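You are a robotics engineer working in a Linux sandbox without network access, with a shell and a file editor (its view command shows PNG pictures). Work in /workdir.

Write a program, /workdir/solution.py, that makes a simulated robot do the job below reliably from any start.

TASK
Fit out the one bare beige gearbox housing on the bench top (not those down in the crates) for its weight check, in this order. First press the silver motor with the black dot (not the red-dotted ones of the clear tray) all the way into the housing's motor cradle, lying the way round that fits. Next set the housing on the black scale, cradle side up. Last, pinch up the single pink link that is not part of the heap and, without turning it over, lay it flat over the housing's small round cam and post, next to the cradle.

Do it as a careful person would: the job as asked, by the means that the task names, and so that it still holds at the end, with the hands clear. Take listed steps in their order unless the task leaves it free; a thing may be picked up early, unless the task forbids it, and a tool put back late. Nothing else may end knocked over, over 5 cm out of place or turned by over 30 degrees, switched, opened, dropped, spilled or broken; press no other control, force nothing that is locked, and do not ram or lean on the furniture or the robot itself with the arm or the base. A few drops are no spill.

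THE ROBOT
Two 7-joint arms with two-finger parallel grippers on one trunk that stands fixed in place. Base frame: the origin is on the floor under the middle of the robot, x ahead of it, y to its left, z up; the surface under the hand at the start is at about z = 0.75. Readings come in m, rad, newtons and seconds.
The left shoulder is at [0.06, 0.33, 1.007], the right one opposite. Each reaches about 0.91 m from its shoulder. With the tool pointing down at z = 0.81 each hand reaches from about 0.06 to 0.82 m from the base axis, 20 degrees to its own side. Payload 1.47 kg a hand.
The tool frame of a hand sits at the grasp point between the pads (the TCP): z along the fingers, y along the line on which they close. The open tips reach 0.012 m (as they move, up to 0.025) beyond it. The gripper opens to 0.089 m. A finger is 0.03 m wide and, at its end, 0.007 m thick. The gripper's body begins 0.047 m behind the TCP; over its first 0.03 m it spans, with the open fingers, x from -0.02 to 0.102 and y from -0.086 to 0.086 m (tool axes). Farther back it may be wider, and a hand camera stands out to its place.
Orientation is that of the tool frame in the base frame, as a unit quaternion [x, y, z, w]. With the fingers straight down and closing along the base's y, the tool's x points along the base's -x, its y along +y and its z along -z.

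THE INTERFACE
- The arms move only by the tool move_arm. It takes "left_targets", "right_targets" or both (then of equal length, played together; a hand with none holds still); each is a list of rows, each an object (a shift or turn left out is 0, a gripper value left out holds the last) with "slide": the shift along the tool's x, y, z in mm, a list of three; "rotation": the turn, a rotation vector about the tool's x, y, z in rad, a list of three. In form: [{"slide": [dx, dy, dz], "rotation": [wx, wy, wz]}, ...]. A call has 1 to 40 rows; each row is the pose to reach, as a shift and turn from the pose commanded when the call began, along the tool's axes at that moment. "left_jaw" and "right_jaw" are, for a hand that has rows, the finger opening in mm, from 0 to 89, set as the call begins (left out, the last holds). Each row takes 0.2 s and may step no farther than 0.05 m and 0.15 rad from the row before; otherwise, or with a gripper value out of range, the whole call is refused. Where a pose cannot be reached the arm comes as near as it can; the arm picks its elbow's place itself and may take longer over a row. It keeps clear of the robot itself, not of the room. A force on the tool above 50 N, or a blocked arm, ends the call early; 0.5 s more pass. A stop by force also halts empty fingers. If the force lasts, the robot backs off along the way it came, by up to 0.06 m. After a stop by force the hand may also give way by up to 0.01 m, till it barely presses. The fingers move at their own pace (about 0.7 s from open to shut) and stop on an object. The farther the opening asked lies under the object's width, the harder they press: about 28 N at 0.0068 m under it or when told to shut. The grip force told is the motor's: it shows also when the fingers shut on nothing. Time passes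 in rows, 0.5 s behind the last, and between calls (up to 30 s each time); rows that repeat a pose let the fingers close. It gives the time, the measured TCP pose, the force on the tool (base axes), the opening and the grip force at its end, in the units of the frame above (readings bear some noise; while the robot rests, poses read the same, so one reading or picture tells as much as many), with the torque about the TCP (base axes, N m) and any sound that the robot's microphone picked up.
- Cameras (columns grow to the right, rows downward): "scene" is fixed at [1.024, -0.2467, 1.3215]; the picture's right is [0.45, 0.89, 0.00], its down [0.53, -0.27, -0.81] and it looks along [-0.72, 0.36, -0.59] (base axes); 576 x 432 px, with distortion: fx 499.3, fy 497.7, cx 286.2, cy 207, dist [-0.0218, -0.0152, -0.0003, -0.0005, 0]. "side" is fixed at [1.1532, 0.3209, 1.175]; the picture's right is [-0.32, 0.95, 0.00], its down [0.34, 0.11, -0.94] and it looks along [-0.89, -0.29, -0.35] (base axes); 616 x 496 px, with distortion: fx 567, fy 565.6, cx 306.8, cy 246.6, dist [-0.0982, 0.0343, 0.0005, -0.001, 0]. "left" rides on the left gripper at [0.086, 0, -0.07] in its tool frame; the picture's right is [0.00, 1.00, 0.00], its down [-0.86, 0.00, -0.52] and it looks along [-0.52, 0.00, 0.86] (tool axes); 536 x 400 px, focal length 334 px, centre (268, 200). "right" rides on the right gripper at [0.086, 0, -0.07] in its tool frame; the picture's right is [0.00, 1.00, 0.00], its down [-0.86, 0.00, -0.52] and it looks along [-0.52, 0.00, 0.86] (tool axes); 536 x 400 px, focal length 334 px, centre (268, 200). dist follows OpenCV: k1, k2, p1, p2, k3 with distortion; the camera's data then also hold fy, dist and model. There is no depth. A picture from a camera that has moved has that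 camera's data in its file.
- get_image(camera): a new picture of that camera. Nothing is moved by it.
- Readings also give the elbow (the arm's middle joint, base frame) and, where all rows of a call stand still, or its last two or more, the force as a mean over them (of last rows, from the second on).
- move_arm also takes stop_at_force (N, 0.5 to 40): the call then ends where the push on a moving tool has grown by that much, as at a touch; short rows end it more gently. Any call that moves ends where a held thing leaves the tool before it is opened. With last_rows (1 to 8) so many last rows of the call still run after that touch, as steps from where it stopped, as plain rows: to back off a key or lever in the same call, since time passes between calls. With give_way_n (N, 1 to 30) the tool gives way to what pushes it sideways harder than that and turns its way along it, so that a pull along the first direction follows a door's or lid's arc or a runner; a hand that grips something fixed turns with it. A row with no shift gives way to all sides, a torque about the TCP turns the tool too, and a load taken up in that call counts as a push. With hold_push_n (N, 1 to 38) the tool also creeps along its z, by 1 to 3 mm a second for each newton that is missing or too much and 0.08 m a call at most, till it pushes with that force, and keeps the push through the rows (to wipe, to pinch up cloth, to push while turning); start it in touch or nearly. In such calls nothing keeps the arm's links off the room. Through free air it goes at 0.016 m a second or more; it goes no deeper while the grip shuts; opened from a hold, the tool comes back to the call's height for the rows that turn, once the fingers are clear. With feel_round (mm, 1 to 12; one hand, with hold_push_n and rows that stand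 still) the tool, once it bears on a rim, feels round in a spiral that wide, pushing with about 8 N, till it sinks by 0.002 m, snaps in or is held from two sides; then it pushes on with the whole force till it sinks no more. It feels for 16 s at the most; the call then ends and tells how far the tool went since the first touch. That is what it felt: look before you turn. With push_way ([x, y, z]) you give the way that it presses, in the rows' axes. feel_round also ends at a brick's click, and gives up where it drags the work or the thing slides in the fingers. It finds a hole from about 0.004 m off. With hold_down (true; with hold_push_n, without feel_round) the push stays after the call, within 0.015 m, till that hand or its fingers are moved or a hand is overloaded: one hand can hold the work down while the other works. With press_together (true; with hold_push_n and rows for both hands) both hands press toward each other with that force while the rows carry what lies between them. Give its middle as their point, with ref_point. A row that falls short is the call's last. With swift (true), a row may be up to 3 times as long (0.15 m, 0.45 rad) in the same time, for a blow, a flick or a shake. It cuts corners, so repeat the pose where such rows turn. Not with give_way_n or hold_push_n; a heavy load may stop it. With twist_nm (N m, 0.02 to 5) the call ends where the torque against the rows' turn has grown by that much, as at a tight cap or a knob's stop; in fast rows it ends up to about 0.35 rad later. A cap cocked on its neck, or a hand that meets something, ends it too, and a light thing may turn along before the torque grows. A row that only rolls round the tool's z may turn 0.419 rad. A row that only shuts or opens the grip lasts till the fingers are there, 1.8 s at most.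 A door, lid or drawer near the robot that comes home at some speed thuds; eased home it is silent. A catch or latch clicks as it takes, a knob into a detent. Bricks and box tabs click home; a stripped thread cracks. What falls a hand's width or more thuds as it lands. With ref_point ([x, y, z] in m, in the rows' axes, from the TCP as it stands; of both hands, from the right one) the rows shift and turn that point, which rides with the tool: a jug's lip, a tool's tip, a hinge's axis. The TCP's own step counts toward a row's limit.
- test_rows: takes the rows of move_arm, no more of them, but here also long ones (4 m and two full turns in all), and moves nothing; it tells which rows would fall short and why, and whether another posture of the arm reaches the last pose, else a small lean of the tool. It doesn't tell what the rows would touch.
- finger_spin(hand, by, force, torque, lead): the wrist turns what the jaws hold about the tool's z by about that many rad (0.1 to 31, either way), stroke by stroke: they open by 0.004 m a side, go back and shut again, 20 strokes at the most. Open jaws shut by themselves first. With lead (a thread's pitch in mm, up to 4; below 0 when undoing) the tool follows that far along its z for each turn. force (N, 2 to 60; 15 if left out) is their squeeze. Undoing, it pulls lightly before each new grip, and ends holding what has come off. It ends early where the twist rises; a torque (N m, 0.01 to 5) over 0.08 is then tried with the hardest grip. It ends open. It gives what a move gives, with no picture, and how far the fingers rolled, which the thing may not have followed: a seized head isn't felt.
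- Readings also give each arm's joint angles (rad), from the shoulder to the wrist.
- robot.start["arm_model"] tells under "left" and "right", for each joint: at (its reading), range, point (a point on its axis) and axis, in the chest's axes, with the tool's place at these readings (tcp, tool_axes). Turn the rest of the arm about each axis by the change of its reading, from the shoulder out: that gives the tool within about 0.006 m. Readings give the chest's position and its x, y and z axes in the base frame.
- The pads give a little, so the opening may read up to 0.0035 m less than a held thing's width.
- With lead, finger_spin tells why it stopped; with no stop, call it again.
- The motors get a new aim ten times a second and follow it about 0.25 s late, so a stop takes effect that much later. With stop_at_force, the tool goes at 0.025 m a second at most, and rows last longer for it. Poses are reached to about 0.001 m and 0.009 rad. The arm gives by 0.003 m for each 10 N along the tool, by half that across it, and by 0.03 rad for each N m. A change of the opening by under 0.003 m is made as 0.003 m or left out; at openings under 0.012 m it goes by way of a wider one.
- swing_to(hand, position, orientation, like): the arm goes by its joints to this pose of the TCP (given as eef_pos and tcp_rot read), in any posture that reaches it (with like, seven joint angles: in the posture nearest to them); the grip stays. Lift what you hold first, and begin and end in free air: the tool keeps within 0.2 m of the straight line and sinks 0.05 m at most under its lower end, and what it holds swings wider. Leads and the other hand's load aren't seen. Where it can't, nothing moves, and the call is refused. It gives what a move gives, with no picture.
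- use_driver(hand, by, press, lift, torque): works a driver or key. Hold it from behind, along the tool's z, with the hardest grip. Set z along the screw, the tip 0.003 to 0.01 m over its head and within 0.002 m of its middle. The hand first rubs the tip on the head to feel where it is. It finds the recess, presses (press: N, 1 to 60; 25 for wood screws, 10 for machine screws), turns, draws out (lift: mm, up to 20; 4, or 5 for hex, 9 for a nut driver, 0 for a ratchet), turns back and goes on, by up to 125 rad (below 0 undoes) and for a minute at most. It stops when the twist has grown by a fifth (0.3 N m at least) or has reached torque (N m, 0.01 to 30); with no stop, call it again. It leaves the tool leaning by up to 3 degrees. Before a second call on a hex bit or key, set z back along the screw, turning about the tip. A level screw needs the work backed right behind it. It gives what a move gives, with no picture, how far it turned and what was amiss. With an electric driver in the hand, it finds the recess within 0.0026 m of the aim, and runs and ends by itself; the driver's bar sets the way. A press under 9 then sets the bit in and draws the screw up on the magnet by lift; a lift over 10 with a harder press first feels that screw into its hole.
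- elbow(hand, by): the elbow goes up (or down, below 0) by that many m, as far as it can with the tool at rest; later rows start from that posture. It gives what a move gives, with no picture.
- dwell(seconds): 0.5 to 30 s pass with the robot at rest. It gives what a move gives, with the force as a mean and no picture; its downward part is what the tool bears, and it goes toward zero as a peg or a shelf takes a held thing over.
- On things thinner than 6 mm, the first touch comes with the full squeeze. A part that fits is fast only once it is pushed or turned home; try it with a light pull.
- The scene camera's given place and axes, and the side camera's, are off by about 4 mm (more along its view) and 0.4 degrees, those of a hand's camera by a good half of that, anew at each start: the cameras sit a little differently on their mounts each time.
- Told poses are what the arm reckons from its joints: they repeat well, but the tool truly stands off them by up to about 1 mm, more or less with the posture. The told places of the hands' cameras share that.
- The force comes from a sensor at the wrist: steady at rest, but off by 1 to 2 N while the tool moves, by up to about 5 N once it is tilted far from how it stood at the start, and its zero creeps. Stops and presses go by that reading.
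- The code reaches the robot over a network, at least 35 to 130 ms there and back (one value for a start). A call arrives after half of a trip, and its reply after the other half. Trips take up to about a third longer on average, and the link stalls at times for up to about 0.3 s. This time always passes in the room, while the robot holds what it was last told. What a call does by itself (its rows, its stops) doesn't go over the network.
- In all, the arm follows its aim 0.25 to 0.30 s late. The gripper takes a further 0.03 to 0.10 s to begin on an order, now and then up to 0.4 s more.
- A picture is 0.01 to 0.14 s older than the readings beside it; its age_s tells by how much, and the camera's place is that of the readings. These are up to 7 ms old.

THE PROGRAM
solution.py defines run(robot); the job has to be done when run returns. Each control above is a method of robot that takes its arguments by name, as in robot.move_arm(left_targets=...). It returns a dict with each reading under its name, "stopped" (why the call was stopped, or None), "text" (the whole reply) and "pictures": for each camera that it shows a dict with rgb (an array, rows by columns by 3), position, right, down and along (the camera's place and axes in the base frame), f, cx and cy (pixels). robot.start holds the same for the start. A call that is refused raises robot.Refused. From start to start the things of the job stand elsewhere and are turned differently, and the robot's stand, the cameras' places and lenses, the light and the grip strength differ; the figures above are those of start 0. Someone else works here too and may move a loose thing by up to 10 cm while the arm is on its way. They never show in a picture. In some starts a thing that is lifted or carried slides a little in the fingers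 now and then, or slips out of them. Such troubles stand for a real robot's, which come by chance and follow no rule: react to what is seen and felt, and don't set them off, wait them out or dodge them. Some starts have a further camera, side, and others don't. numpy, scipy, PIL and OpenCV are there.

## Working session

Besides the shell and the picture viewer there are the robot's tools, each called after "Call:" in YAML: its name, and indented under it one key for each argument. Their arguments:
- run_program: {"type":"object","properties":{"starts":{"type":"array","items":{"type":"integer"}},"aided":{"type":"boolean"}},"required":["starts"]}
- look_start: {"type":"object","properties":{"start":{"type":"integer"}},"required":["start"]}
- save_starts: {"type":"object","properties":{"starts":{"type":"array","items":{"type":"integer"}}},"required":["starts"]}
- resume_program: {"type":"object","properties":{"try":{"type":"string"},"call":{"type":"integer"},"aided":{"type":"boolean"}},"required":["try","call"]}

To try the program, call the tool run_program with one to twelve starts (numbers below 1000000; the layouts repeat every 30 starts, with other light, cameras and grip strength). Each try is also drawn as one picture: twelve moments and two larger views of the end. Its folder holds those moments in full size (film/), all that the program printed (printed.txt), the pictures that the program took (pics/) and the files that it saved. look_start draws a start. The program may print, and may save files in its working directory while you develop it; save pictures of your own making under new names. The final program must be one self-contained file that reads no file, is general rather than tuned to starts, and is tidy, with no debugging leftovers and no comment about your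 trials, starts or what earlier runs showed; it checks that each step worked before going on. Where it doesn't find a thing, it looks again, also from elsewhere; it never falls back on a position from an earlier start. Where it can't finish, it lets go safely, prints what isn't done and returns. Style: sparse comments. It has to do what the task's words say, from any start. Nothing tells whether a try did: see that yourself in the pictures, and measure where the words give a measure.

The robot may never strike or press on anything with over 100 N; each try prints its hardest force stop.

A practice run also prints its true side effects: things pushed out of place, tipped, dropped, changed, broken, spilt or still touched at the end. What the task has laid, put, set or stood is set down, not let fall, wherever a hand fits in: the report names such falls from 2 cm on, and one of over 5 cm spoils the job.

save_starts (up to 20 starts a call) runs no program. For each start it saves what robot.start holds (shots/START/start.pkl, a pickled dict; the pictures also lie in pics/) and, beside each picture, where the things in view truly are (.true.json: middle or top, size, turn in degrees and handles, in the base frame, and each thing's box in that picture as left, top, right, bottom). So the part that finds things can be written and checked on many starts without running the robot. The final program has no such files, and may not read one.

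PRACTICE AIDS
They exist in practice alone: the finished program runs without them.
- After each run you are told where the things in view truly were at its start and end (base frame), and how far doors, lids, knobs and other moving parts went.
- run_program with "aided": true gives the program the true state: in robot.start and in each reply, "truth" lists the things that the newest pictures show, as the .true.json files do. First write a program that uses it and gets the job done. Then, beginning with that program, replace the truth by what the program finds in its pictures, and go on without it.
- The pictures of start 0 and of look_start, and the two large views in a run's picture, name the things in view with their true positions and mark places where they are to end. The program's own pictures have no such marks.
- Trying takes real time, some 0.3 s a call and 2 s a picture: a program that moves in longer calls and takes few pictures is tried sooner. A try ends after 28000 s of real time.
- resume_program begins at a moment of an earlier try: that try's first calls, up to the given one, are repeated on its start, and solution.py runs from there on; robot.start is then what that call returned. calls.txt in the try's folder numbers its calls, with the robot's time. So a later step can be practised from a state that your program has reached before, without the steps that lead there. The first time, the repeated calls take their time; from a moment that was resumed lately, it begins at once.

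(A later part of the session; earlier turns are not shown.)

```bash
cd /workdir/dev; wc -l q*.py; cat q1_vision.py q2_models.py
```

```text
  320 q1_vision.py
   73 q2_models.py
  166 q3_find.py
  206 q4_hand.py
  344 q5_job.py
   12 qdbg.py
 1121 total
"""Fit the motor into the gearbox housing, set the housing on the scale and lay the link on it.

Lengths are in mm and poses are 4x4 matrices. Parts are located by fitting edge models of them to
the hand cameras' pictures; each camera is calibrated against its own fingers.
"""
import cv2
import numpy as np
from scipy.ndimage import maximum_filter1d
from scipy.spatial.transform import Rotation

UP = np.array([0.0, 0.0, 1.0])
LUMA, WARM, PINK = 0, 1, 2
TABLE, PAN = 750.0, 768.0
PRESS, WEIGH, LAY = STEPS = ("press the motor into its cradle", "set the housing on the scale",
                             "lay the link over the cam and post")


def frame(p=(0, 0, 0), rotvec=(0, 0, 0)):
    t = np.eye(4)
    t[:3, :3] = Rotation.from_rotvec(rotvec).as_matrix()
    t[:3, 3] = p
    return t


def flat(x, y, z, yaw):
    return frame((x, y, z), (0, 0, yaw))


def inv(t):
    out = np.eye(4)
    out[:3, :3] = t[:3, :3].T
    out[:3, 3] = -t[:3, :3].T @ t[:3, 3]
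    return out


def apply(t, points):
    return np.asarray(points, float) @ t[:3, :3].T + t[:3, 3]


def rotvec_of(t):
    return Rotation.from_matrix(t[:3, :3]).as_rotvec()


def yaw_of(t):
    return np.arctan2(t[1, 0], t[0, 0])


def tilt_of(t):
    return np.arccos(np.clip(abs(t[2, 2]), 0, 1))


def wrap(angle):
    return (angle + np.pi) % (2 * np.pi) - np.pi


def unit(v):
    v = np.asarray(v, float)
    return v / (np.linalg.norm(v, axis=-1, keepdims=True) + 1e-12)


def raised(pose, z):
    return frame((0, 0, z)) @ pose


def levelled(pose, z=None):
    return flat(*pose[:2, 3], pose[2, 3] if z is None else z, yaw_of(pose))


def spacing(a, b):
    return np.linalg.norm(a[:2, 3] - b[:2, 3])


DOWN = frame(rotvec=(np.pi, 0, 0))
MOUNT = frame((85.7, 0, -70.5), (0, -0.5436, 0)) @ flat(0, 0, 0, np.pi / 2)


def pointing_down(x, y, z, heading):
    """Tool pose with the fingers down and the camera on the side that heading points to."""
    return flat(x, y, z, heading) @ DOWN


def overhead(x, y, height):
    """Tool pose at which the hand's camera looks straight down from that height over the table."""
    return flat(x, y, TABLE + height, -np.pi / 2) @ DOWN @ inv(MOUNT)


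def tip_reach(opening):
    """How far the finger tips stand beyond the TCP; they swing on 55 mm links."""
    return np.sqrt(55.0 ** 2 - (opening / 2 - 9.3) ** 2) - 29.6


# ---------------------------------------------------------------- edge models

def edges(points, tangents, normals, channel, signed=True):
    """Rows of point, tangent, the way in which the channel rises, channel, sign known, foot height."""
    rows = np.zeros((len(points), 12))
    rows[:, :3], rows[:, 3:6], rows[:, 6:9] = points, unit(tangents), unit(normals)
    rows[:, 9], rows[:, 10], rows[:, 11] = channel, signed, np.nan
    return rows


def line(a, b, normal, channel=LUMA, signed=True, pitch=1.0):
    a, b = np.array(a, float), np.array(b, float)
    count = max(2, int(np.linalg.norm(b - a) / pitch) + 1)
    return edges(np.linspace(a, b, count), b - a, normal, channel, signed)


def x_edge(x, y0, y1, z, side, **options):
    return line((x, y0, z), (x, y1, z), (side, 0, 0), **options)


def y_edge(y, x0, x1, z, side, **options):
    return line((x0, y, z), (x1, y, z), (0, side, 0), **options)


def arc(x, y, z, r, side, start=0, end=360, channel=LUMA, signed=True, pitch=0.6):
    count = max(4, int(np.radians(end - start) * r / pitch))
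    a = np.radians(start + (np.arange(count) + 0.5) * (end - start) / count)
    out = np.stack([np.cos(a), np.sin(a), 0 * a], -1)
    return edges((x, y, z) + r * out, np.cross(UP, out), side * out, channel, signed)


def outline(rows, channel, foot=0.0):
    """Make top edges of upright walls into a silhouette, seen at the foot where they face the camera."""
    rows = np.vstack(rows)
    rows[:, 9], rows[:, 11] = channel, foot
    return rows


class Model:
    """Edges of a part and its height map, which tells the edges that are hidden."""

    def __init__(self, rows, height=None):
        self.rows = np.vstack(rows)
        self.height = height

    def seen_from(self, eye):
        rows = self.rows.copy()
        sil = ~np.isnan(rows[:, 11])
        facing = sil & (np.sum((eye - rows[:, :3]) * rows[:, 6:9], 1) < 0)
        rows[facing, 2] = rows[facing, 11]
        if self.height is None:
            return rows
        start = rows[:, :3] - 0.5 * sil[:, None] * rows[:, 6:9]
        ray = eye - start
        ray /= np.maximum(ray[:, 2:], 1e-3)
        rise = np.arange(-19.0, 19.0, 0.4)
        path = start[:, None] + rise[None, :, None] * ray[:, None]
        inside = (self.height(path[..., 0], path[..., 1]) > path[..., 2] + 0.15) & (path[..., 2] > 0)
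        return rows[~(inside & (sil[:, None] | (rise > 0.7))).any(1)]


def height_map(shapes, half=70.0, cell=0.2):
    """shapes are (mask function, height) pairs; later ones overwrite earlier ones."""
    x, y = np.meshgrid(*[np.arange(-half, half, cell)] * 2)
    grid = np.zeros(x.shape, np.float32)
    for mask, z in shapes:
        grid[mask(x, y)] = z

    def height(px, py):
        col, row = (np.clip(np.round((v + half) / cell), 0, len(grid) - 1).astype(int) for v in (px, py))
        return grid[row, col]
    return height


def box(x0, x1, y0, y1, r=0.0):
    return lambda x, y: np.hypot(x - np.clip(x, x0 + r, x1 - r), y - np.clip(y, y0 + r, y1 - r)) <= r


def disc(cx, cy, r):
    return lambda x, y: np.hypot(x - cx, y - cy) <= r


# ---------------------------------------------------------------- pictures

class View:
    """A hand camera's picture, with the poses of the camera and the tool when it was taken."""

    def __init__(self, picture, opening, correction=np.eye(4)):
        told = np.eye(4)
        axes = np.array([picture[k] for k in ("right", "down", "along")], float).T
        told[:3, :3] = Rotation.from_matrix(axes).as_matrix()
        told[:3, 3] = 1000 * np.asarray(picture["position"])
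        self.tool = told @ inv(MOUNT)
        self.camera = told @ correction
        self.opening = opening
        self.f = picture["f"]
        self.centre = np.array([picture["cx"], picture["cy"]]) - 0.5
        rgb = cv2.GaussianBlur(np.asarray(picture["rgb"], np.float32), (0, 0), 0.5)
        self.size = np.array(rgb.shape[1::-1])
        self.rgb = rgb * self.white_balance(rgb)
        r, g, b = np.moveaxis(self.rgb, -1, 0)
        self.channels = [np.ascontiguousarray(c, np.float32) for c in ((r + g + b) / 3, r - b, r + b - 2 * g)]
        self.fingers = self.finger_mask()

    @staticmethod
    def white_balance(rgb):
        pixels = rgb[::4, ::4].reshape(-1, 3)
        top = pixels.max(1)
        pale = pixels[(top - pixels.min(1) < 0.28 * top) & (top > 70) & (top < 250)]
        if len(pale) < 300:
            return np.ones(3, np.float32)
        tint = np.median(pale / pale.mean(1, keepdims=True), 0)
        return (1 / tint).astype(np.float32)

    def project(self, points):
        q = apply(inv(self.camera), points)
        return self.f * q[..., :2] / np.maximum(q[..., 2:], 1.0) + self.centre

    def ground(self, pixels, z):
        """Where the rays through pixels meet the level z."""
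        pixels = np.asarray(pixels, float)
        rays = np.concatenate([(pixels - self.centre) / self.f, np.ones_like(pixels[..., :1])], -1)
        rays = rays @ self.camera[:3, :3].T
        return self.camera[:3, 3] + rays * (z - self.camera[2, 3]) / np.minimum(rays[..., 2:], -1e-3)

    def hull_mask(self, solids, grow=2):
        mask = np.zeros(self.size[::-1], np.uint8)
        for corners in solids:
            pixels = np.clip(self.project(corners), -3000, 3000).astype(np.float32)
            cv2.fillConvexPoly(mask, np.round(cv2.convexHull(pixels)).astype(np.int32), 1)
        return cv2.dilate(mask, np.ones((2 * grow + 1,) * 2, np.uint8)) > 0

    def finger_mask(self):
        y, z = self.opening / 2, tip_reach(self.opening)
        blocks = [(15, y + 2, y + 7, z, z - 40), (14, y, y + 2, z - 1, z - 40), (9, y + 2, y + 15, z - 10, z - 45)]
        solids = [corners_of(-x, x, s * y0, s * y1, z1, z0) for x, y0, y1, z0, z1 in blocks for s in (-1, 1)]
        for s in (-1, 1):
            knuckle = corners_of(-20, 20, s * (y + 1), s * (y + 21), z - 45, z - 31)
            solids.append(np.vstack([knuckle, corners_of(-20, 20, s * 12, s * 50, -50, -48)]))
        solids.append(corners_of(-30, 30, -60, 60, -60, -42))
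        return self.hull_mask([apply(self.tool, s) for s in solids], grow=1)

    def covered(self, mask, pixels):
        inside = np.all((pixels > 2) & (pixels < self.size - 3), -1)
        cols, rows = np.moveaxis(np.clip(np.round(pixels), 0, self.size - 1).astype(int), -1, 0)
        return ~inside | mask[rows, cols]

    def sample(self, image, pixels):
        pixels = pixels.astype(np.float32)
        return cv2.remap(image, pixels[..., 0], pixels[..., 1], cv2.INTER_CUBIC, borderMode=cv2.BORDER_REPLICATE)


def corners_of(x0, x1, y0, y1, z0, z1):
    return np.array([(x, y, z) for x in (x0, x1) for y in (y0, y1) for z in (z0, z1)], float)


def project_edges(view, rows, pose):
    """Pixels of model edge points, with the picture directions along and across the edges."""
    points = apply(pose, rows[:, :3])
    pixels = view.project(points)
    along = unit(view.project(points + 0.2 * rows[:, 3:6] @ pose[:3, :3].T) - pixels)
    side = view.project(points + 0.2 * rows[:, 6:9] @ pose[:3, :3].T) - pixels
    across = along[:, ::-1] * (1, -1)
    return pixels, along, across * np.sign(np.sum(across * side, 1) + 1e-12)[:, None]


def match_edges(view, rows, pose, reach, mask):
    """For each model edge point, the nearest strong picture edge across it, within reach pixels."""
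    pixels, along, across = project_edges(view, rows, pose)
    keep = ~view.covered(mask, pixels)
    rows, pixels, along, across = rows[keep], pixels[keep], along[keep], across[keep]
    if not len(rows):
        return rows, pixels, across, np.zeros(0)
    steps = np.arange(-reach - 1, reach + 1.01, 0.25)
    probe = pixels[:, None] + steps[None, :, None] * across[:, None]
    profile = np.zeros(probe.shape[:2], np.float32)
    for channel in np.unique(rows[:, 9]).astype(int):
        own = rows[:, 9] == channel
        profile[own] = sum(view.sample(view.channels[channel], probe[own] + k * along[own, None])
                           for k in (-0.6, 0.6)) / 2
    level = view.sample(view.channels[LUMA], probe).mean(1, keepdims=True) + 25
    slope = (profile[:, 4:] - profile[:, :-4]) / level
    slope = np.where(rows[:, 10:11] > 0, slope, np.abs(slope))
    left, mid, right = slope[:, :-2], slope[:, 1:-1], slope[:, 2:]
    steps = steps[3:-3]
    peak = (mid >= left) & (mid > right) & ~view.covered(mask, probe[:, 3:-3])
    merit = np.where(peak, mid, 0).clip(0) * np.exp(-0.5 * (steps / (0.8 * reach)) ** 2)
    pick = (np.arange(len(rows)), merit.argmax(1))
    bend = np.minimum(left[pick] - 2 * mid[pick] + right[pick], -1e-9)
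    offset = steps[pick[1]] + 0.25 * np.clip(0.5 * (left[pick] - right[pick]) / bend, -1, 1)
    weight = np.where(merit[pick] > 0, np.clip((mid[pick] - 0.03) / 0.1, 0, 1), 0)
    return rows, pixels + offset[:, None] * across, across, weight


def fit_pose(sights, start, slack, reaches=(5, 3, 2, 1.5, 1.5), prior=None):
    """Fit a pose to (view, model, mask) sights. slack bounds its shift and turn from prior, in its own axes.

    Returns the pose and the share of the visible model edges that the pictures bear out.
    """
    pose = start.copy()
    prior = start if prior is None else prior
    stiffness = np.diag(1 / np.square(slack))
    share = 0.0
    for reach in reaches:
        matches = []
        for view, model, mask in sights:
            rows = model.seen_from(apply(inv(pose), view.camera[:3, 3]))
            matches.append((view, *match_edges(view, rows, pose, reach, mask)))
        if sum(len(m[1]) for m in matches) < 12:
            return pose, 0.0
        for scale in np.geomspace(reach, max(0.3, reach / 5), 5):
            away = inv(prior) @ pose
            lhs, rhs = stiffness.copy(), stiffness @ np.r_[away[:3, 3], rotvec_of(away)]
            agreed = []
            for view, rows, found, across, weight in matches:
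                to_camera = inv(view.camera) @ pose
                q = apply(to_camera, rows[:, :3])
                error = np.sum((view.f * q[:, :2] / q[:, 2:] + view.centre - found) * across, 1)
                pull = np.c_[across, -np.sum(across * q[:, :2], 1) / q[:, 2]] * view.f / q[:, 2:]
                pull = pull @ to_camera[:3, :3]
                jacobian = np.c_[pull, np.cross(rows[:, :3], pull)]
                w = weight / (1 + (error / scale) ** 2) ** 2 / 0.6 ** 2
                lhs += jacobian.T @ (w[:, None] * jacobian)
                rhs += jacobian.T @ (w * error)
                agreed.append(np.minimum(1, 2 * weight) * (np.abs(error) < 0.7))
            step = -np.linalg.solve(lhs, rhs)
            pose = pose @ frame(step[:3], step[3:])
            share = np.concatenate(agreed).mean()
    return pose, share


# ---------------------------------------------------------------- the parts

def finger_model(opening):
    y, z = opening / 2, tip_reach(opening)
    rows = []
    for s in (-1, 1):
        rows += [line((16.2, s * (y + 2.8), z - 3.3), (16.2, s * (y + 6.2), z - 3.3), UP, pitch=0.3),
                 line((16.2, s * (y + 6.88), z - 4.3), (16.2, s * (y + 6.88), z - 14), (0, s, 0)),
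                 line((11, s * (y - 0.03), z - 2.07), (-11, s * (y - 0.03), z - 2.07), (0, -s, 0), pitch=1.5),
                 line((-14.2, s * (y - 0.03), z - 8), (-14.2, s * (y - 0.03), z - 28), (0, -s, 0), pitch=1.5)]
        if opening < 50:
            rows.append(line((7.9, s * (y + 10), z - 12), (7.9, s * (y + 12.5), z - 12), UP, pitch=0.3))
    return Model(rows)


def slot(cx, cy, r, half=1.24, angle=0.869):
    dx, dy = half * np.cos(angle), half * np.sin(angle)

    def mask(x, y):
        k = np.clip(((x - cx) * dx + (y - cy) * dy) / half ** 2, -1, 1)
        return np.hypot(x - cx - k * dx, y - cy - k * dy) <= r
    return mask


# Housing: origin at its foot, y towards the cradle end. Link: x from the small ring to the oval one.
# Motor: origin under its middle, y towards the end cap.
HOUSING_HEIGHT = height_map([
    (box(-29.2, 22.6, -30, 60, 10), 13.5), (box(-27.8, 21.1, -30, 58.4, 8.6), 2), (box(-27.8, 21.1, -19, 23.7), 9.6),
    (box(-27.8, 21.1, -19, -6.6), 12.3), (box(-29.2, 22.6, -60.5, -18.7), 19.4), (box(-5.3, -4, 24, 54.2), 11.5),
    (disc(3.67, 38.93, 3.6), 19.55), (disc(15.64, 52, 2.5), 14.5), (disc(-24.2, -11.15, 2.3), 14.6),
    (disc(2.75, 15.45, 3.3), 13.8), (disc(2.75, 15.45, 1.9), 18), (disc(18.27, 15.5, 5.5), 14.2),
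    (disc(18.27, 15.5, 4.1), 18), (disc(25.4, -38.4, 2.8), 14.8)])
HOUSING_OUTLINE = outline([
    x_edge(-29.24, -17, 49, 13.55, 1, pitch=2), x_edge(-28.97, -58, -21, 18.75, 1, pitch=2),
    x_edge(22.66, 24, 49, 13.55, -1, pitch=2), x_edge(22.66, -17, 8, 13.55, -1, pitch=2),
    y_edge(59.88, -18, 12, 13.55, -1, pitch=2), y_edge(-60.7, -27, 15, 18.75, 1, pitch=2),
    arc(-18.82, 49.46, 13.55, 10.42, -1, 90, 180, pitch=2), arc(12.24, 49.46, 13.55, 10.42, -1, 0, 90, pitch=2)], WARM)
HOUSING_MODEL = Model([
    HOUSING_OUTLINE, arc(18.27, 15.5, 14.23, 5.6, 1, channel=WARM, pitch=0.9),
    arc(17.28, 15.5, 18.29, 1.08, 1, pitch=0.4), arc(2.75, 15.45, 18.01, 0.75, 1, pitch=0.35),
    arc(2.75, 15.45, 18.01, 1.9, -1), arc(3.67, 38.93, 19.56, 1.96, 1), arc(3.67, 38.93, 19.56, 3.6, -1),
    arc(15.63, 51.99, 14.48, 0.92, 1, pitch=0.5), arc(-24.17, -11.14, 14.67, 0.96, 1, pitch=0.5),
    arc(-20.24, 12.85, 9.57, 1.55, 1), arc(-26.59, -30.65, 19.39, 0.82, 1, pitch=0.5),
    x_edge(-27.82, -14, 48, 13.44, -1, pitch=2), x_edge(21.15, 25, 48, 13.44, 1, pitch=2),
    y_edge(58.39, -18, 12, 13.44, 1, pitch=2), x_edge(-19.89, 17.3, 22.5, 9.64, -1, pitch=0.7),
    x_edge(-12.64, 17.3, 22.5, 9.64, 1, pitch=0.7), y_edge(16.38, -19, -13.5, 9.64, -1, pitch=0.7),
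    y_edge(23.66, 6, 14, 9.64, -1), y_edge(6.07, -7, 0.5, 9.64, -1), y_edge(1.66, -7, 0.5, 9.64, 1),
    x_edge(11.97, -39.5, -31, 19.16, -1), x_edge(14.05, -39.5, -31, 19.16, 1)], HOUSING_HEIGHT)

LINK_HEIGHT = height_map([
    (slot(5.2, -0.45, 7.1), 1.3), (box(-8, 0, -2.7, 1.8), 1.6), (slot(5.2, -0.45, 5.8), 1.95),
    (slot(5.2, -0.45, 4.75), 0), (disc(-10.3, -0.47, 3.7), 2.25), (disc(-10.3, -0.47, 2.35), 0),
    (disc(11.32, 6.9, 2.55), 2.5)], half=20, cell=0.1)
LINK_MODEL = Model([
    outline([arc(-10.3, -0.47, 2.24, 3.84, -1, 50, 310)], PINK, 0.72),
    outline([arc(-10.3, -0.47, 2.32, 2.22, 1)], PINK, 1.1),
    outline([arc(6, 0.5, 1.96, 4.64, 1, -45, 145), arc(4.4, -1.4, 1.96, 4.64, 1, 135, 325)], PINK, 0.81),
    outline([arc(6, 0.5, 1.32, 7.23, -1, -48, 18), arc(6, 0.5, 1.32, 7.23, -1, 85, 148),
             arc(4.4, -1.4, 1.32, 7.23, -1, 205, 328)], PINK, 0.63),
    outline([arc(11.32, 6.91, 2.54, 2.65, -1, -40, 140, pitch=0.5)], PINK),
    outline([y_edge(1.9, -6, -3.5, 1.64, -1, pitch=0.6), y_edge(-2.82, -6, -3.5, 1.64, 1, pitch=0.6)], PINK, 0.82),
    arc(11.32, 6.91, 2.89, 0.8, 1, pitch=0.5)], LINK_HEIGHT)

MOTOR_MODEL = Model([
    arc(0, 7.38, 15, 2.78, 1, 125, 415, pitch=0.45), y_edge(-6.95, -3.3, 3.3, 15, -1, pitch=0.8),
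    y_edge(-6.03, -3.3, 3.3, 15, 1, pitch=0.8), y_edge(-8.68, -5.5, 5.5, 15, 1, signed=False, pitch=1.5),
    *[rows for s in (-1, 1) for rows in (
        x_edge(3.89 * s, -6.6, -6.4, 15, s), y_edge(10.2, 2.5 * s, 6 * s, 14.9, -1, pitch=0.8),
        x_edge(6.69 * s, -8, 9, 15, -s, signed=False, pitch=1.3), y_edge(11.7, 4 * s, 4.8 * s, 15.2, 1, channel=WARM),
        x_edge(3.41 * s, 12.2, 14.6, 15.2, s, channel=WARM, pitch=0.55),
        x_edge(5.4 * s, 12.2, 14.6, 15.2, -s, channel=WARM, pitch=0.55))]])
```

```bash
cd /workdir/dev; cat q3_find.py
```

```text
# ---------------------------------------------------------------- finding things

ZONE = np.array([(215.0, -430.0), (700.0, 560.0)])
SCALE_BODY, SCALE_PANEL = (-92, 128, -85, 85), (70, 128, -85, 85)


def morph(mask, operation, size):
    kernel = cv2.getStructuringElement(cv2.MORPH_ELLIPSE, (size | 1, size | 1))
    return cv2.morphologyEx(mask.astype(np.uint8), operation, kernel)


def tints(view):
    r, g, b = np.moveaxis(cv2.GaussianBlur(view.rgb, (0, 0), 0.6), -1, 0)
    return (r - b) / (r + 10), (r - g) / (r + 10)


def pink(view):
    warm, red = tints(view)
    return morph((red > 0.2) & (red > 0.8 * warm) & (warm < 0.66), cv2.MORPH_CLOSE, 3) > 0


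def dark(view):
    luma = view.channels[LUMA]
    return morph(luma < 0.55 * np.percentile(luma, 80), cv2.MORPH_OPEN, 5) > 0


def blobs(view, mask, z, lengths, widths):
    """Middle, direction of the long side and hull in pixels of each patch of that size at level z."""
    contours, _ = cv2.findContours((mask & ~view.fingers).astype(np.uint8), cv2.RETR_EXTERNAL, cv2.CHAIN_APPROX_SIMPLE)
    for contour in contours:
        hull = cv2.convexHull(contour)[:, 0]
        middle, sides, angle = cv2.minAreaRect(view.ground(hull, z)[:, :2].astype(np.float32))
        if lengths[0] < max(sides) < lengths[1] and widths[0] < min(sides) < widths[1]:
            yield np.array(middle), np.radians(angle + 90 * (sides[1] > sides[0])), hull


def sweep(view, model, z, cell, turns, count):
    """Rough (x, y, yaw) at which the model's edges, taken as lying at level z, best match the picture."""
    seen = view.ground(view.size * np.array([(0, 0), (0, 1), (1, 0), (1, 1)]), z)[:, :2]
    low, high = np.maximum(seen.min(0), ZONE[0]), np.minimum(seen.max(0), ZONE[1])
    if np.any(high - low < 40):
        return []
    grid = np.stack(np.meshgrid(*[np.arange(a, b, cell) for a, b in zip(low, high)], z), -1)[:, :, 0]
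    pixels = view.project(grid)
    hidden = morph(view.covered(view.fingers, pixels), cv2.MORPH_DILATE, 3) > 0
    blur = 0.5 * cell * view.f / (view.camera[2, 3] - z)
    level = view.sample(cv2.GaussianBlur(view.channels[LUMA], (0, 0), 4 * blur), pixels) + 25
    rows = model.rows[model.rows[:, 10] > 0]
    slopes = {}
    for channel in np.unique(rows[:, 9]).astype(int):
        image = view.sample(cv2.GaussianBlur(view.channels[channel], (0, 0), blur), pixels)
        slope = np.array(np.gradient(image))[::-1] / level
        slopes[channel] = slope * ~hidden / np.maximum(np.hypot(*slope), 0.08)
    half = int(np.hypot(*rows[:, :2].T).max() / cell) + 2
    yaws = np.arange(turns) * 2 * np.pi / turns
    scores = np.zeros((turns, *hidden.shape), np.float32)
    for score, yaw in zip(scores, yaws):
        turn = flat(0, 0, 0, yaw)
        cols, lines, _ = (np.round(apply(turn, rows[:, :3]) / cell).astype(int) + half).T
        normals = apply(turn, rows[:, 6:9])
        for channel, slope in slopes.items():
            for axis in (0, 1):
                kernel = np.zeros((2 * half + 1,) * 2, np.float32)
                np.add.at(kernel, (lines, cols), normals[:, axis] * (rows[:, 9] == channel))
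                score += cv2.filter2D(slope[axis], -1, kernel, borderType=cv2.BORDER_CONSTANT)
    best = scores.max(0)
    peaks = np.argwhere(best >= cv2.dilate(best, np.ones((5, 5), np.uint8)))
    peaks = peaks[np.argsort(-best[tuple(peaks.T)])[:count]]
    return [(*grid[i, j, :2], yaws[scores[:, i, j].argmax()]) for i, j in peaks]


def find_scale(view):
    """Pose of the middle of the scale's pan, with x towards the display."""
    for middle, angle, hull in blobs(view, dark(view), PAN, (205, 245), (158, 195)):
        inside = cv2.fillConvexPoly(np.zeros(view.size[::-1], np.uint8), hull, 1) > 0
        green = morph(inside & (view.channels[PINK] < -0.1 * view.channels[LUMA] - 6), cv2.MORPH_OPEN, 5)
        if green.sum() > 80:
            display = view.ground(np.argwhere(green).mean(0)[::-1], PAN)[:2] - middle
            along = display @ (np.cos(angle), np.sin(angle))
            if abs(along) > 50:
                return flat(*middle, PAN, angle + np.pi * (along < 0)) @ frame((-18, 0, 0))
    return None


LYING = (5, 5, 1.5, 0.002, 0.002, 0.3)
ASKEW = (8, 8, 8, 0.2, 0.2, 0.3)
WIDE = (10, 6, 4, 2.5, 1.5, 1.5)


class Part:
    """A kind of loose part: how it is recognised and how it is held."""
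    seat = None

    def solids(self, pose):
        return [apply(pose, corners_of(*block)) for block in self.blocks]

    def fit(self, view, start, slack=LYING, reaches=WIDE, others=()):
        """Pose near start and whether the picture bears it out; others are solids in the way."""
        mask = view.fingers | view.hull_mask(others)
        pose, share = fit_pose([(view, self.model, mask)], start, slack, reaches)
        shown = 1 - view.covered(mask, view.project(apply(pose, self.model.rows[:, :3]))).mean()
        return pose, share if shown > self.least_shown else 0.0

    def spot(self, view, levels):
        """The part's pose wherever it lies in the picture, on one of the levels, or None."""
        found = [self.fit(view, flat(x, y, z, yaw), reaches=(5, 3, 2, 1.5, 1.5)) for z in levels
                 for x, y, yaw in sweep(view, self.model, z + self.top, self.cell, self.turns, self.tries)]
        log("spot", self.name, np.array([s for p, s in found]))
        found = [(pose, share) for pose, share in found if share > self.sure and self.genuine(view, pose)]
        return max(found, key=lambda entry: entry[1])[0] if found else None

    def genuine(self, view, pose):
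        return True


class Housing(Part):
    name, model = "housing", HOUSING_MODEL
    blocks = [(-29.3, 28.3, -60.7, 60, 0, 19.6)]
    top, cell, turns, tries = 15.0, 2.0, 120, 5
    least_shown, fair, sure = 0.3, 0.5, 0.62
    width, gape, radius, clearance = 52.0, 68.0, 72.0, 10.0
    play, slip, depth_doubt = ASKEW, 8.0, 1.5
    grip = flat(-3.3, -7, 3 + tip_reach(52), np.pi / 2) @ DOWN


class Motor(Part):
    name, model = "motor", MOTOR_MODEL
    blocks = [(-10, 10, -9.2, 15.5, 0, 15), (-4, 4, -18.5, 18.5, 3.5, 11.5)]
    top, cell, turns, tries = 15.0, 0.9, 30, 20
    least_shown, fair, sure = 0.6, 0.6, 0.7
    width, gape, radius, clearance = 36.4, 48.0, 36.0, 5.0
    play, slip, depth_doubt = (3, 3, 0.03, 0.002, 0.002, 0.2), 0.8, 1.0
    seat_play = (0.15, 0.15, 3, 0.1, 0.1, 0.03)
    grip = flat(0, 0, 5.5 + tip_reach(37), 0) @ DOWN
    dot = (0, 7.38, 15)
    seat, key = flat(-16.3, 35.82, 1.9, 0), (0, 3, 0)
    rim, window, doubt = 9.4, (1.0, 0.17), (0.2, 0.12)

    def genuine(self, view, pose):
        """Its dot is black."""
        r, g, b = view.sample(view.rgb, view.project(apply(pose, self.dot))[None, None])[0, 0]
        return r - g < 0.2 * r + 6


class Link(Part):
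    name, model = "link", LINK_MODEL
    blocks = [(-14.2, 0, -4.4, 3.4, 0, 2.7), (-3, 14, -8.7, 9.6, 0, 2.7)]
    top, cell, turns, tries = 1.5, 0.9, 36, 6
    least_shown, fair, sure = 0.6, 0.55, 0.7
    width, gape, radius, clearance = 29.2, 36.0, 32.0, 5.0
    play, slip, depth_doubt = (3, 3, 0.01, 0.002, 0.002, 0.2), 0.8, 0.01
    seat_play = (3, 3, 0.02, 0.01, 0.01, 0.2)
    grip = flat(1.79, -0.75, tip_reach(35), 0.329 + np.pi / 2) @ DOWN
    seat, key = flat(13.2, 15.98, 14.5, 0), (-10.3, -0.47, 0)
    rim, window, doubt = 3.55, (0.28, 0.28), (0.2, 0.28)

    def genuine(self, view, pose):
        """It lies apart from the heap."""
        points = view.ground(np.argwhere(pink(view))[:, ::-1], pose[2, 3])
        away = np.linalg.norm(points - pose[:3, 3], axis=1)
        return np.sum((away > 19) & (away < 40)) < 1.5 * np.sum(away < 19)


HOUSING, MOTOR, LINK = Housing(), Motor(), Link()
```

```bash
cd /workdir/dev; cat q4_hand.py qdbg.py build.py
```

```text
# ---------------------------------------------------------------- the bench and the hands

class Trouble(Exception):
    """A step went wrong; the job looks again and goes on from what it sees."""


class Shifted(Trouble):
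    """The held part has moved in the fingers."""


class Bench:
    """Height map of the bench top, so that parts can be carried low and set down on a free spot."""
    CELL, CLUTTER, LEDGE = 4.0, 30.0, 22.0

    def __init__(self):
        spans = [np.arange(a, b, self.CELL) for a, b in ZONE.T]
        self.points = np.stack(np.meshgrid(*spans, TABLE, indexing="ij"), -1)[:, :, 0]
        self.clutter = np.full(self.points.shape[:2], self.CLUTTER, np.float32)
        self.scale = None
        self.parts = {}

    def note(self, view):
        top = view.rgb.max(-1)
        taken = morph((top - view.rgb.min(-1) > 0.2 * top) | dark(view), cv2.MORPH_OPEN, 5) > 0
        pixels = view.project(self.points)
        seen = ~view.covered(view.fingers, pixels)
        self.clutter[seen] = self.CLUTTER * view.covered(taken, pixels)[seen]

    def within(self, pose, block, margin=0.0, points=None):
        x, y, _ = np.moveaxis(apply(inv(levelled(pose)), self.points if points is None else points), -1, 0)
        return (x > block[0] - margin) & (x < block[1] + margin) & (y > block[2] - margin) & (y < block[3] + margin)

    def level_at(self, pose):
        return PAN if self.scale is not None and self.within(self.scale, SCALE_BODY, 0, pose[:3, 3]) else TABLE

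    def vacate(self, part):
        self.clutter[self.within(self.parts.pop(part), part.blocks[0], 20)] = 0

    def relief(self, radius):
        """The highest and the lowest level within radius of each cell."""
        height = self.clutter.copy()
        for part, pose in self.parts.items():
            height[self.within(pose, part.blocks[0], 18)] = 0
        if self.scale is not None:
            height[self.within(self.scale, SCALE_BODY, 18)] = 0
            height[self.within(self.scale, SCALE_BODY)] = PAN - TABLE
            height[self.within(self.scale, SCALE_PANEL)] = self.LEDGE
        for part, pose in self.parts.items():
            for block in part.blocks:
                cells = self.within(pose, block, 2)
                height[cells] = np.maximum(height[cells], pose[2, 3] - TABLE + block[5])
        around = cv2.getStructuringElement(cv2.MORPH_ELLIPSE, (2 * round(radius / self.CELL) + 1,) * 2)
        return cv2.dilate(height, around), cv2.erode(height, around)

    def route(self, start, goal, part):
        """Points from start to above goal that skim the bench, by a detour where that keeps them lower."""
        highest, _ = self.relief(part.radius)
        sideways = unit(np.cross(UP, goal - start))
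        routes = []
        for detour in (0, 40, -40, 80, -80, 120, -120):
            corners = [start, (start + goal) / 2 + detour * sideways, goal]
            points = np.vstack([np.linspace(a, b, int(np.linalg.norm(b - a) / 4) + 2)
                                for a, b in zip(corners, corners[1:])])
            cells = np.clip(np.round((points[:, :2] - ZONE[0]) / self.CELL), 0, np.subtract(highest.shape, 1))
            rise = highest[tuple(cells.T.astype(int))]
            points[:, 2] = TABLE + part.clearance + maximum_filter1d(rise, 3)
            routes.append((np.sum(1 + rise / 20), points))
        return np.vstack([start, min(routes, key=lambda entry: entry[0])[1]])

    def free_spot(self, near, part, hands):
        """The nearest place with room for the part, on the table or the scale, that all of hands reach."""
        highest, lowest = self.relief(part.radius - 4)
        free = (highest == lowest) & ((highest == 0) | (highest == PAN - TABLE)) & (self.points[..., 0] > 300)
        for hand in hands:
            free &= hand.reaches(self.points)
        if not free.any():
            raise Trouble("no room to set the %s down" % part.name)
        spots = self.points[free] + highest[free][:, None] * UP
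        return flat(*spots[np.linalg.norm(spots - near[:3, 3], axis=1).argmin()], yaw_of(near))


class Hand:
    SAFE = 875.0

    def __init__(self, robot, side):
        self.robot, self.side = robot, side
        self.sign = 1 if side == "left" else -1
        self.shoulder = np.array([60.0, 330.0 * self.sign])
        self.correction = None
        self.part = self.held = None
        self.read(robot.start)

    def read(self, reply):
        self.pose = frame(1000 * np.asarray(reply[self.side + "_eef_pos"]),
                          Rotation.from_quat(reply[self.side + "_tcp_rot"]).as_rotvec())
        self.opening = 1000 * reply[self.side + "_opening"]
        self.squeeze = reply[self.side + "_grip_force"]
        self.push = reply[self.side + "_wrist_force"][2]
        self.wrist = self.sign * reply[self.side + "_joint angles"][6]
        self.stopped = reply.get("stopped")

    def run(self, changes, jaw=None, **options):
        """Go through poses given relative to the tool."""
        options[self.side + "_targets"] = [{"slide": c[:3, 3].round(2).tolist(), "rotation": rotvec_of(c).round(4).tolist()}
                                           for c in changes]
        if jaw is not None:
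            options[self.side + "_jaw"] = float(jaw)
        self.read(self.robot.move_arm(**options))
        log("step", self.side, self.pose[:3, 3].round(1), round(np.degrees(yaw_of(self.pose))), "jaw", jaw, round(self.opening, 1), self.squeeze, self.push, (self.stopped or "")[:90])

    def step(self, change, pace=40.0, rest=0, **options):
        slide, turn = change[:3, 3], rotvec_of(change)
        count = int(np.clip(np.ceil(max(np.linalg.norm(slide) / pace, np.linalg.norm(turn) / 0.13)), 1, 40 - rest))
        self.run([frame(slide * k / count, turn * k / count) for k in range(1, count + 1)] + [change] * rest, **options)

    def move(self, target, **options):
        self.step(inv(self.pose) @ target, **options)

    def lift(self, z, **options):
        self.step(frame(z * self.pose[2, :3]), **options)

    def jaws(self, opening):
        self.step(np.eye(4), jaw=opening, rest=3)

    def touch(self, depth, force=2.0):
        """Go down by depth at most; tells whether something was met."""
        self.lift(-depth, pace=1.5, stop_at_force=force)
        return self.stopped is not None

    def reaches(self, points):
        return (np.linalg.norm(points[..., :2] - self.shoulder, axis=-1) < 670) & (self.sign * points[..., 1] > -200)

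    def bearing(self, pose):
        return np.arctan2(*(pose[:2, 3] - self.shoulder)[::-1])

    def twist(self, pose):
        """The wrist's turn at pose; it can't go through half a turn."""
        return wrap(yaw_of(pose) - self.bearing(pose))

    def turn_to(self, target):
        """The turn about the vertical that leads to target the way round that the wrist allows."""
        now = self.wrist + wrap(self.twist(self.pose) - self.wrist)
        return self.twist(target) - now + wrap(self.bearing(target) - self.bearing(self.pose))

    def go(self, target, jaw=None):
        """Take the empty hand to target, over the top of everything on the bench."""
        if spacing(self.pose, target) > 25 or abs(self.turn_to(target)) > 0.5:
            if self.pose[2, 3] < self.SAFE - 5:
                self.lift(self.SAFE - self.pose[2, 3])
            above = raised(target, max(0, self.SAFE - target[2, 3]))
            for _ in range(3):
                turn = self.turn_to(above)
                if abs(turn) < 2.6:
                    break
                part = 2.2 / abs(turn)
                self.move(frame(part * (above - self.pose)[:3, 3]) @ self.pose
                          @ frame(rotvec=part * turn * self.pose[2, :3]))
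            if above[2, 3] > target[2, 3]:
                self.move(above, jaw=jaw)
        for _ in range(2):
            self.move(target, jaw=jaw, rest=2)
            miss = inv(self.pose) @ target
            if np.linalg.norm(miss[:3, 3]) < 4 and np.linalg.norm(rotvec_of(miss)) < 0.04:
                return
        raise Trouble("the %s arm fell short of a pose" % self.side)

    def park(self):
        home = pointing_down(330, 430 * self.sign, 950, 0)
        if spacing(self.pose, home) > 25:
            self.go(home)

    def look(self):
        picture = self.robot.get_image(camera=self.side)["pictures"][self.side]
        keep(self, picture) #DBG
        return View(picture, self.opening, np.eye(4) if self.correction is None else self.correction)

    def calibrate(self):
        """Find how the camera sits on its mount from where it sees the fingers, against the pale bench."""
        for x, y in ((380, 250), (340, 180), (420, 320)):
            self.go(pointing_down(x, y * self.sign, 825, -self.sign * np.pi / 2))
            sights = []
            for opening in (89, 20):
                self.jaws(opening)
                view = self.look()
                view.camera = MOUNT
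                sights.append((view, finger_model(self.opening), np.zeros_like(view.fingers)))
            tool, share = fit_pose(sights, np.eye(4), [1.5] * 3 + [0.004] * 3, (12, 6, 3, 1.5, 1.5))
            log("RES calibrated", self.side, six(tool), share)
            if share > 0.85:
                break
        self.correction = inv(MOUNT) @ inv(tool) @ MOUNT if share > 0.5 else np.eye(4)

    def check_hold(self, view):
        """Pose of the held part. Raises if it has gone or has shifted."""
        part = self.part
        expected = view.tool @ self.held
        pose, share = part.fit(view, expected, part.play, (6, 4, 2.5, 1.5, 1.5))
        slip = inv(expected) @ pose
        log("hold", six(slip), share)
        if self.squeeze < 5 or self.opening < part.width - 2.5:
            raise Trouble("the %s left the fingers" % part.name)
        if share < part.fair or np.linalg.norm(slip[:3, 3]) > part.slip or np.linalg.norm(rotvec_of(slip)) > part.slip / 15:
            raise Shifted("the %s shifted in the fingers" % part.name)
        return pose

import pickle
np.set_printoptions(precision=2, suppress=True, linewidth=200)
LOG = open("log.txt", "w")
SHOTS = [0]
def log(*a):
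    LOG.write(" ".join(("%.2f" % x) if isinstance(x, (float, np.floating)) else str(x) for x in a) + "\n"); LOG.flush()
def keep(hand, picture):
    SHOTS[0] += 1
    pickle.dump(dict(pic=picture, opening=hand.opening, correction=np.eye(4) if hand.correction is None else hand.correction, pose=hand.pose, side=hand.side, held=hand.held), open("v%03d.pkl" % SHOTS[0], "wb"))
    log("look", SHOTS[0], hand.side)
def six(t): return np.r_[t[:3, 3], np.degrees(rotvec_of(t))]
import sys,re
final='final' in sys.argv
extra=[a for a in sys.argv[1:] if a.endswith('.py')]
parts=['q1_vision.py']+([] if final else ['qdbg.py'])+['q2_models.py','q3_find.py','q4_hand.py','q5_job.py']+extra
s=''.join(open('/workdir/dev/'+p).read() for p in parts)
if final: s=''.join(l for l in s.splitlines(True) if not l.strip().startswith('log(') and '#DBG' not in l)
compile(s,'solution.py','exec'); open('/workdir/solution.py','w').write(s); print(len(s.splitlines()),'lines')
```

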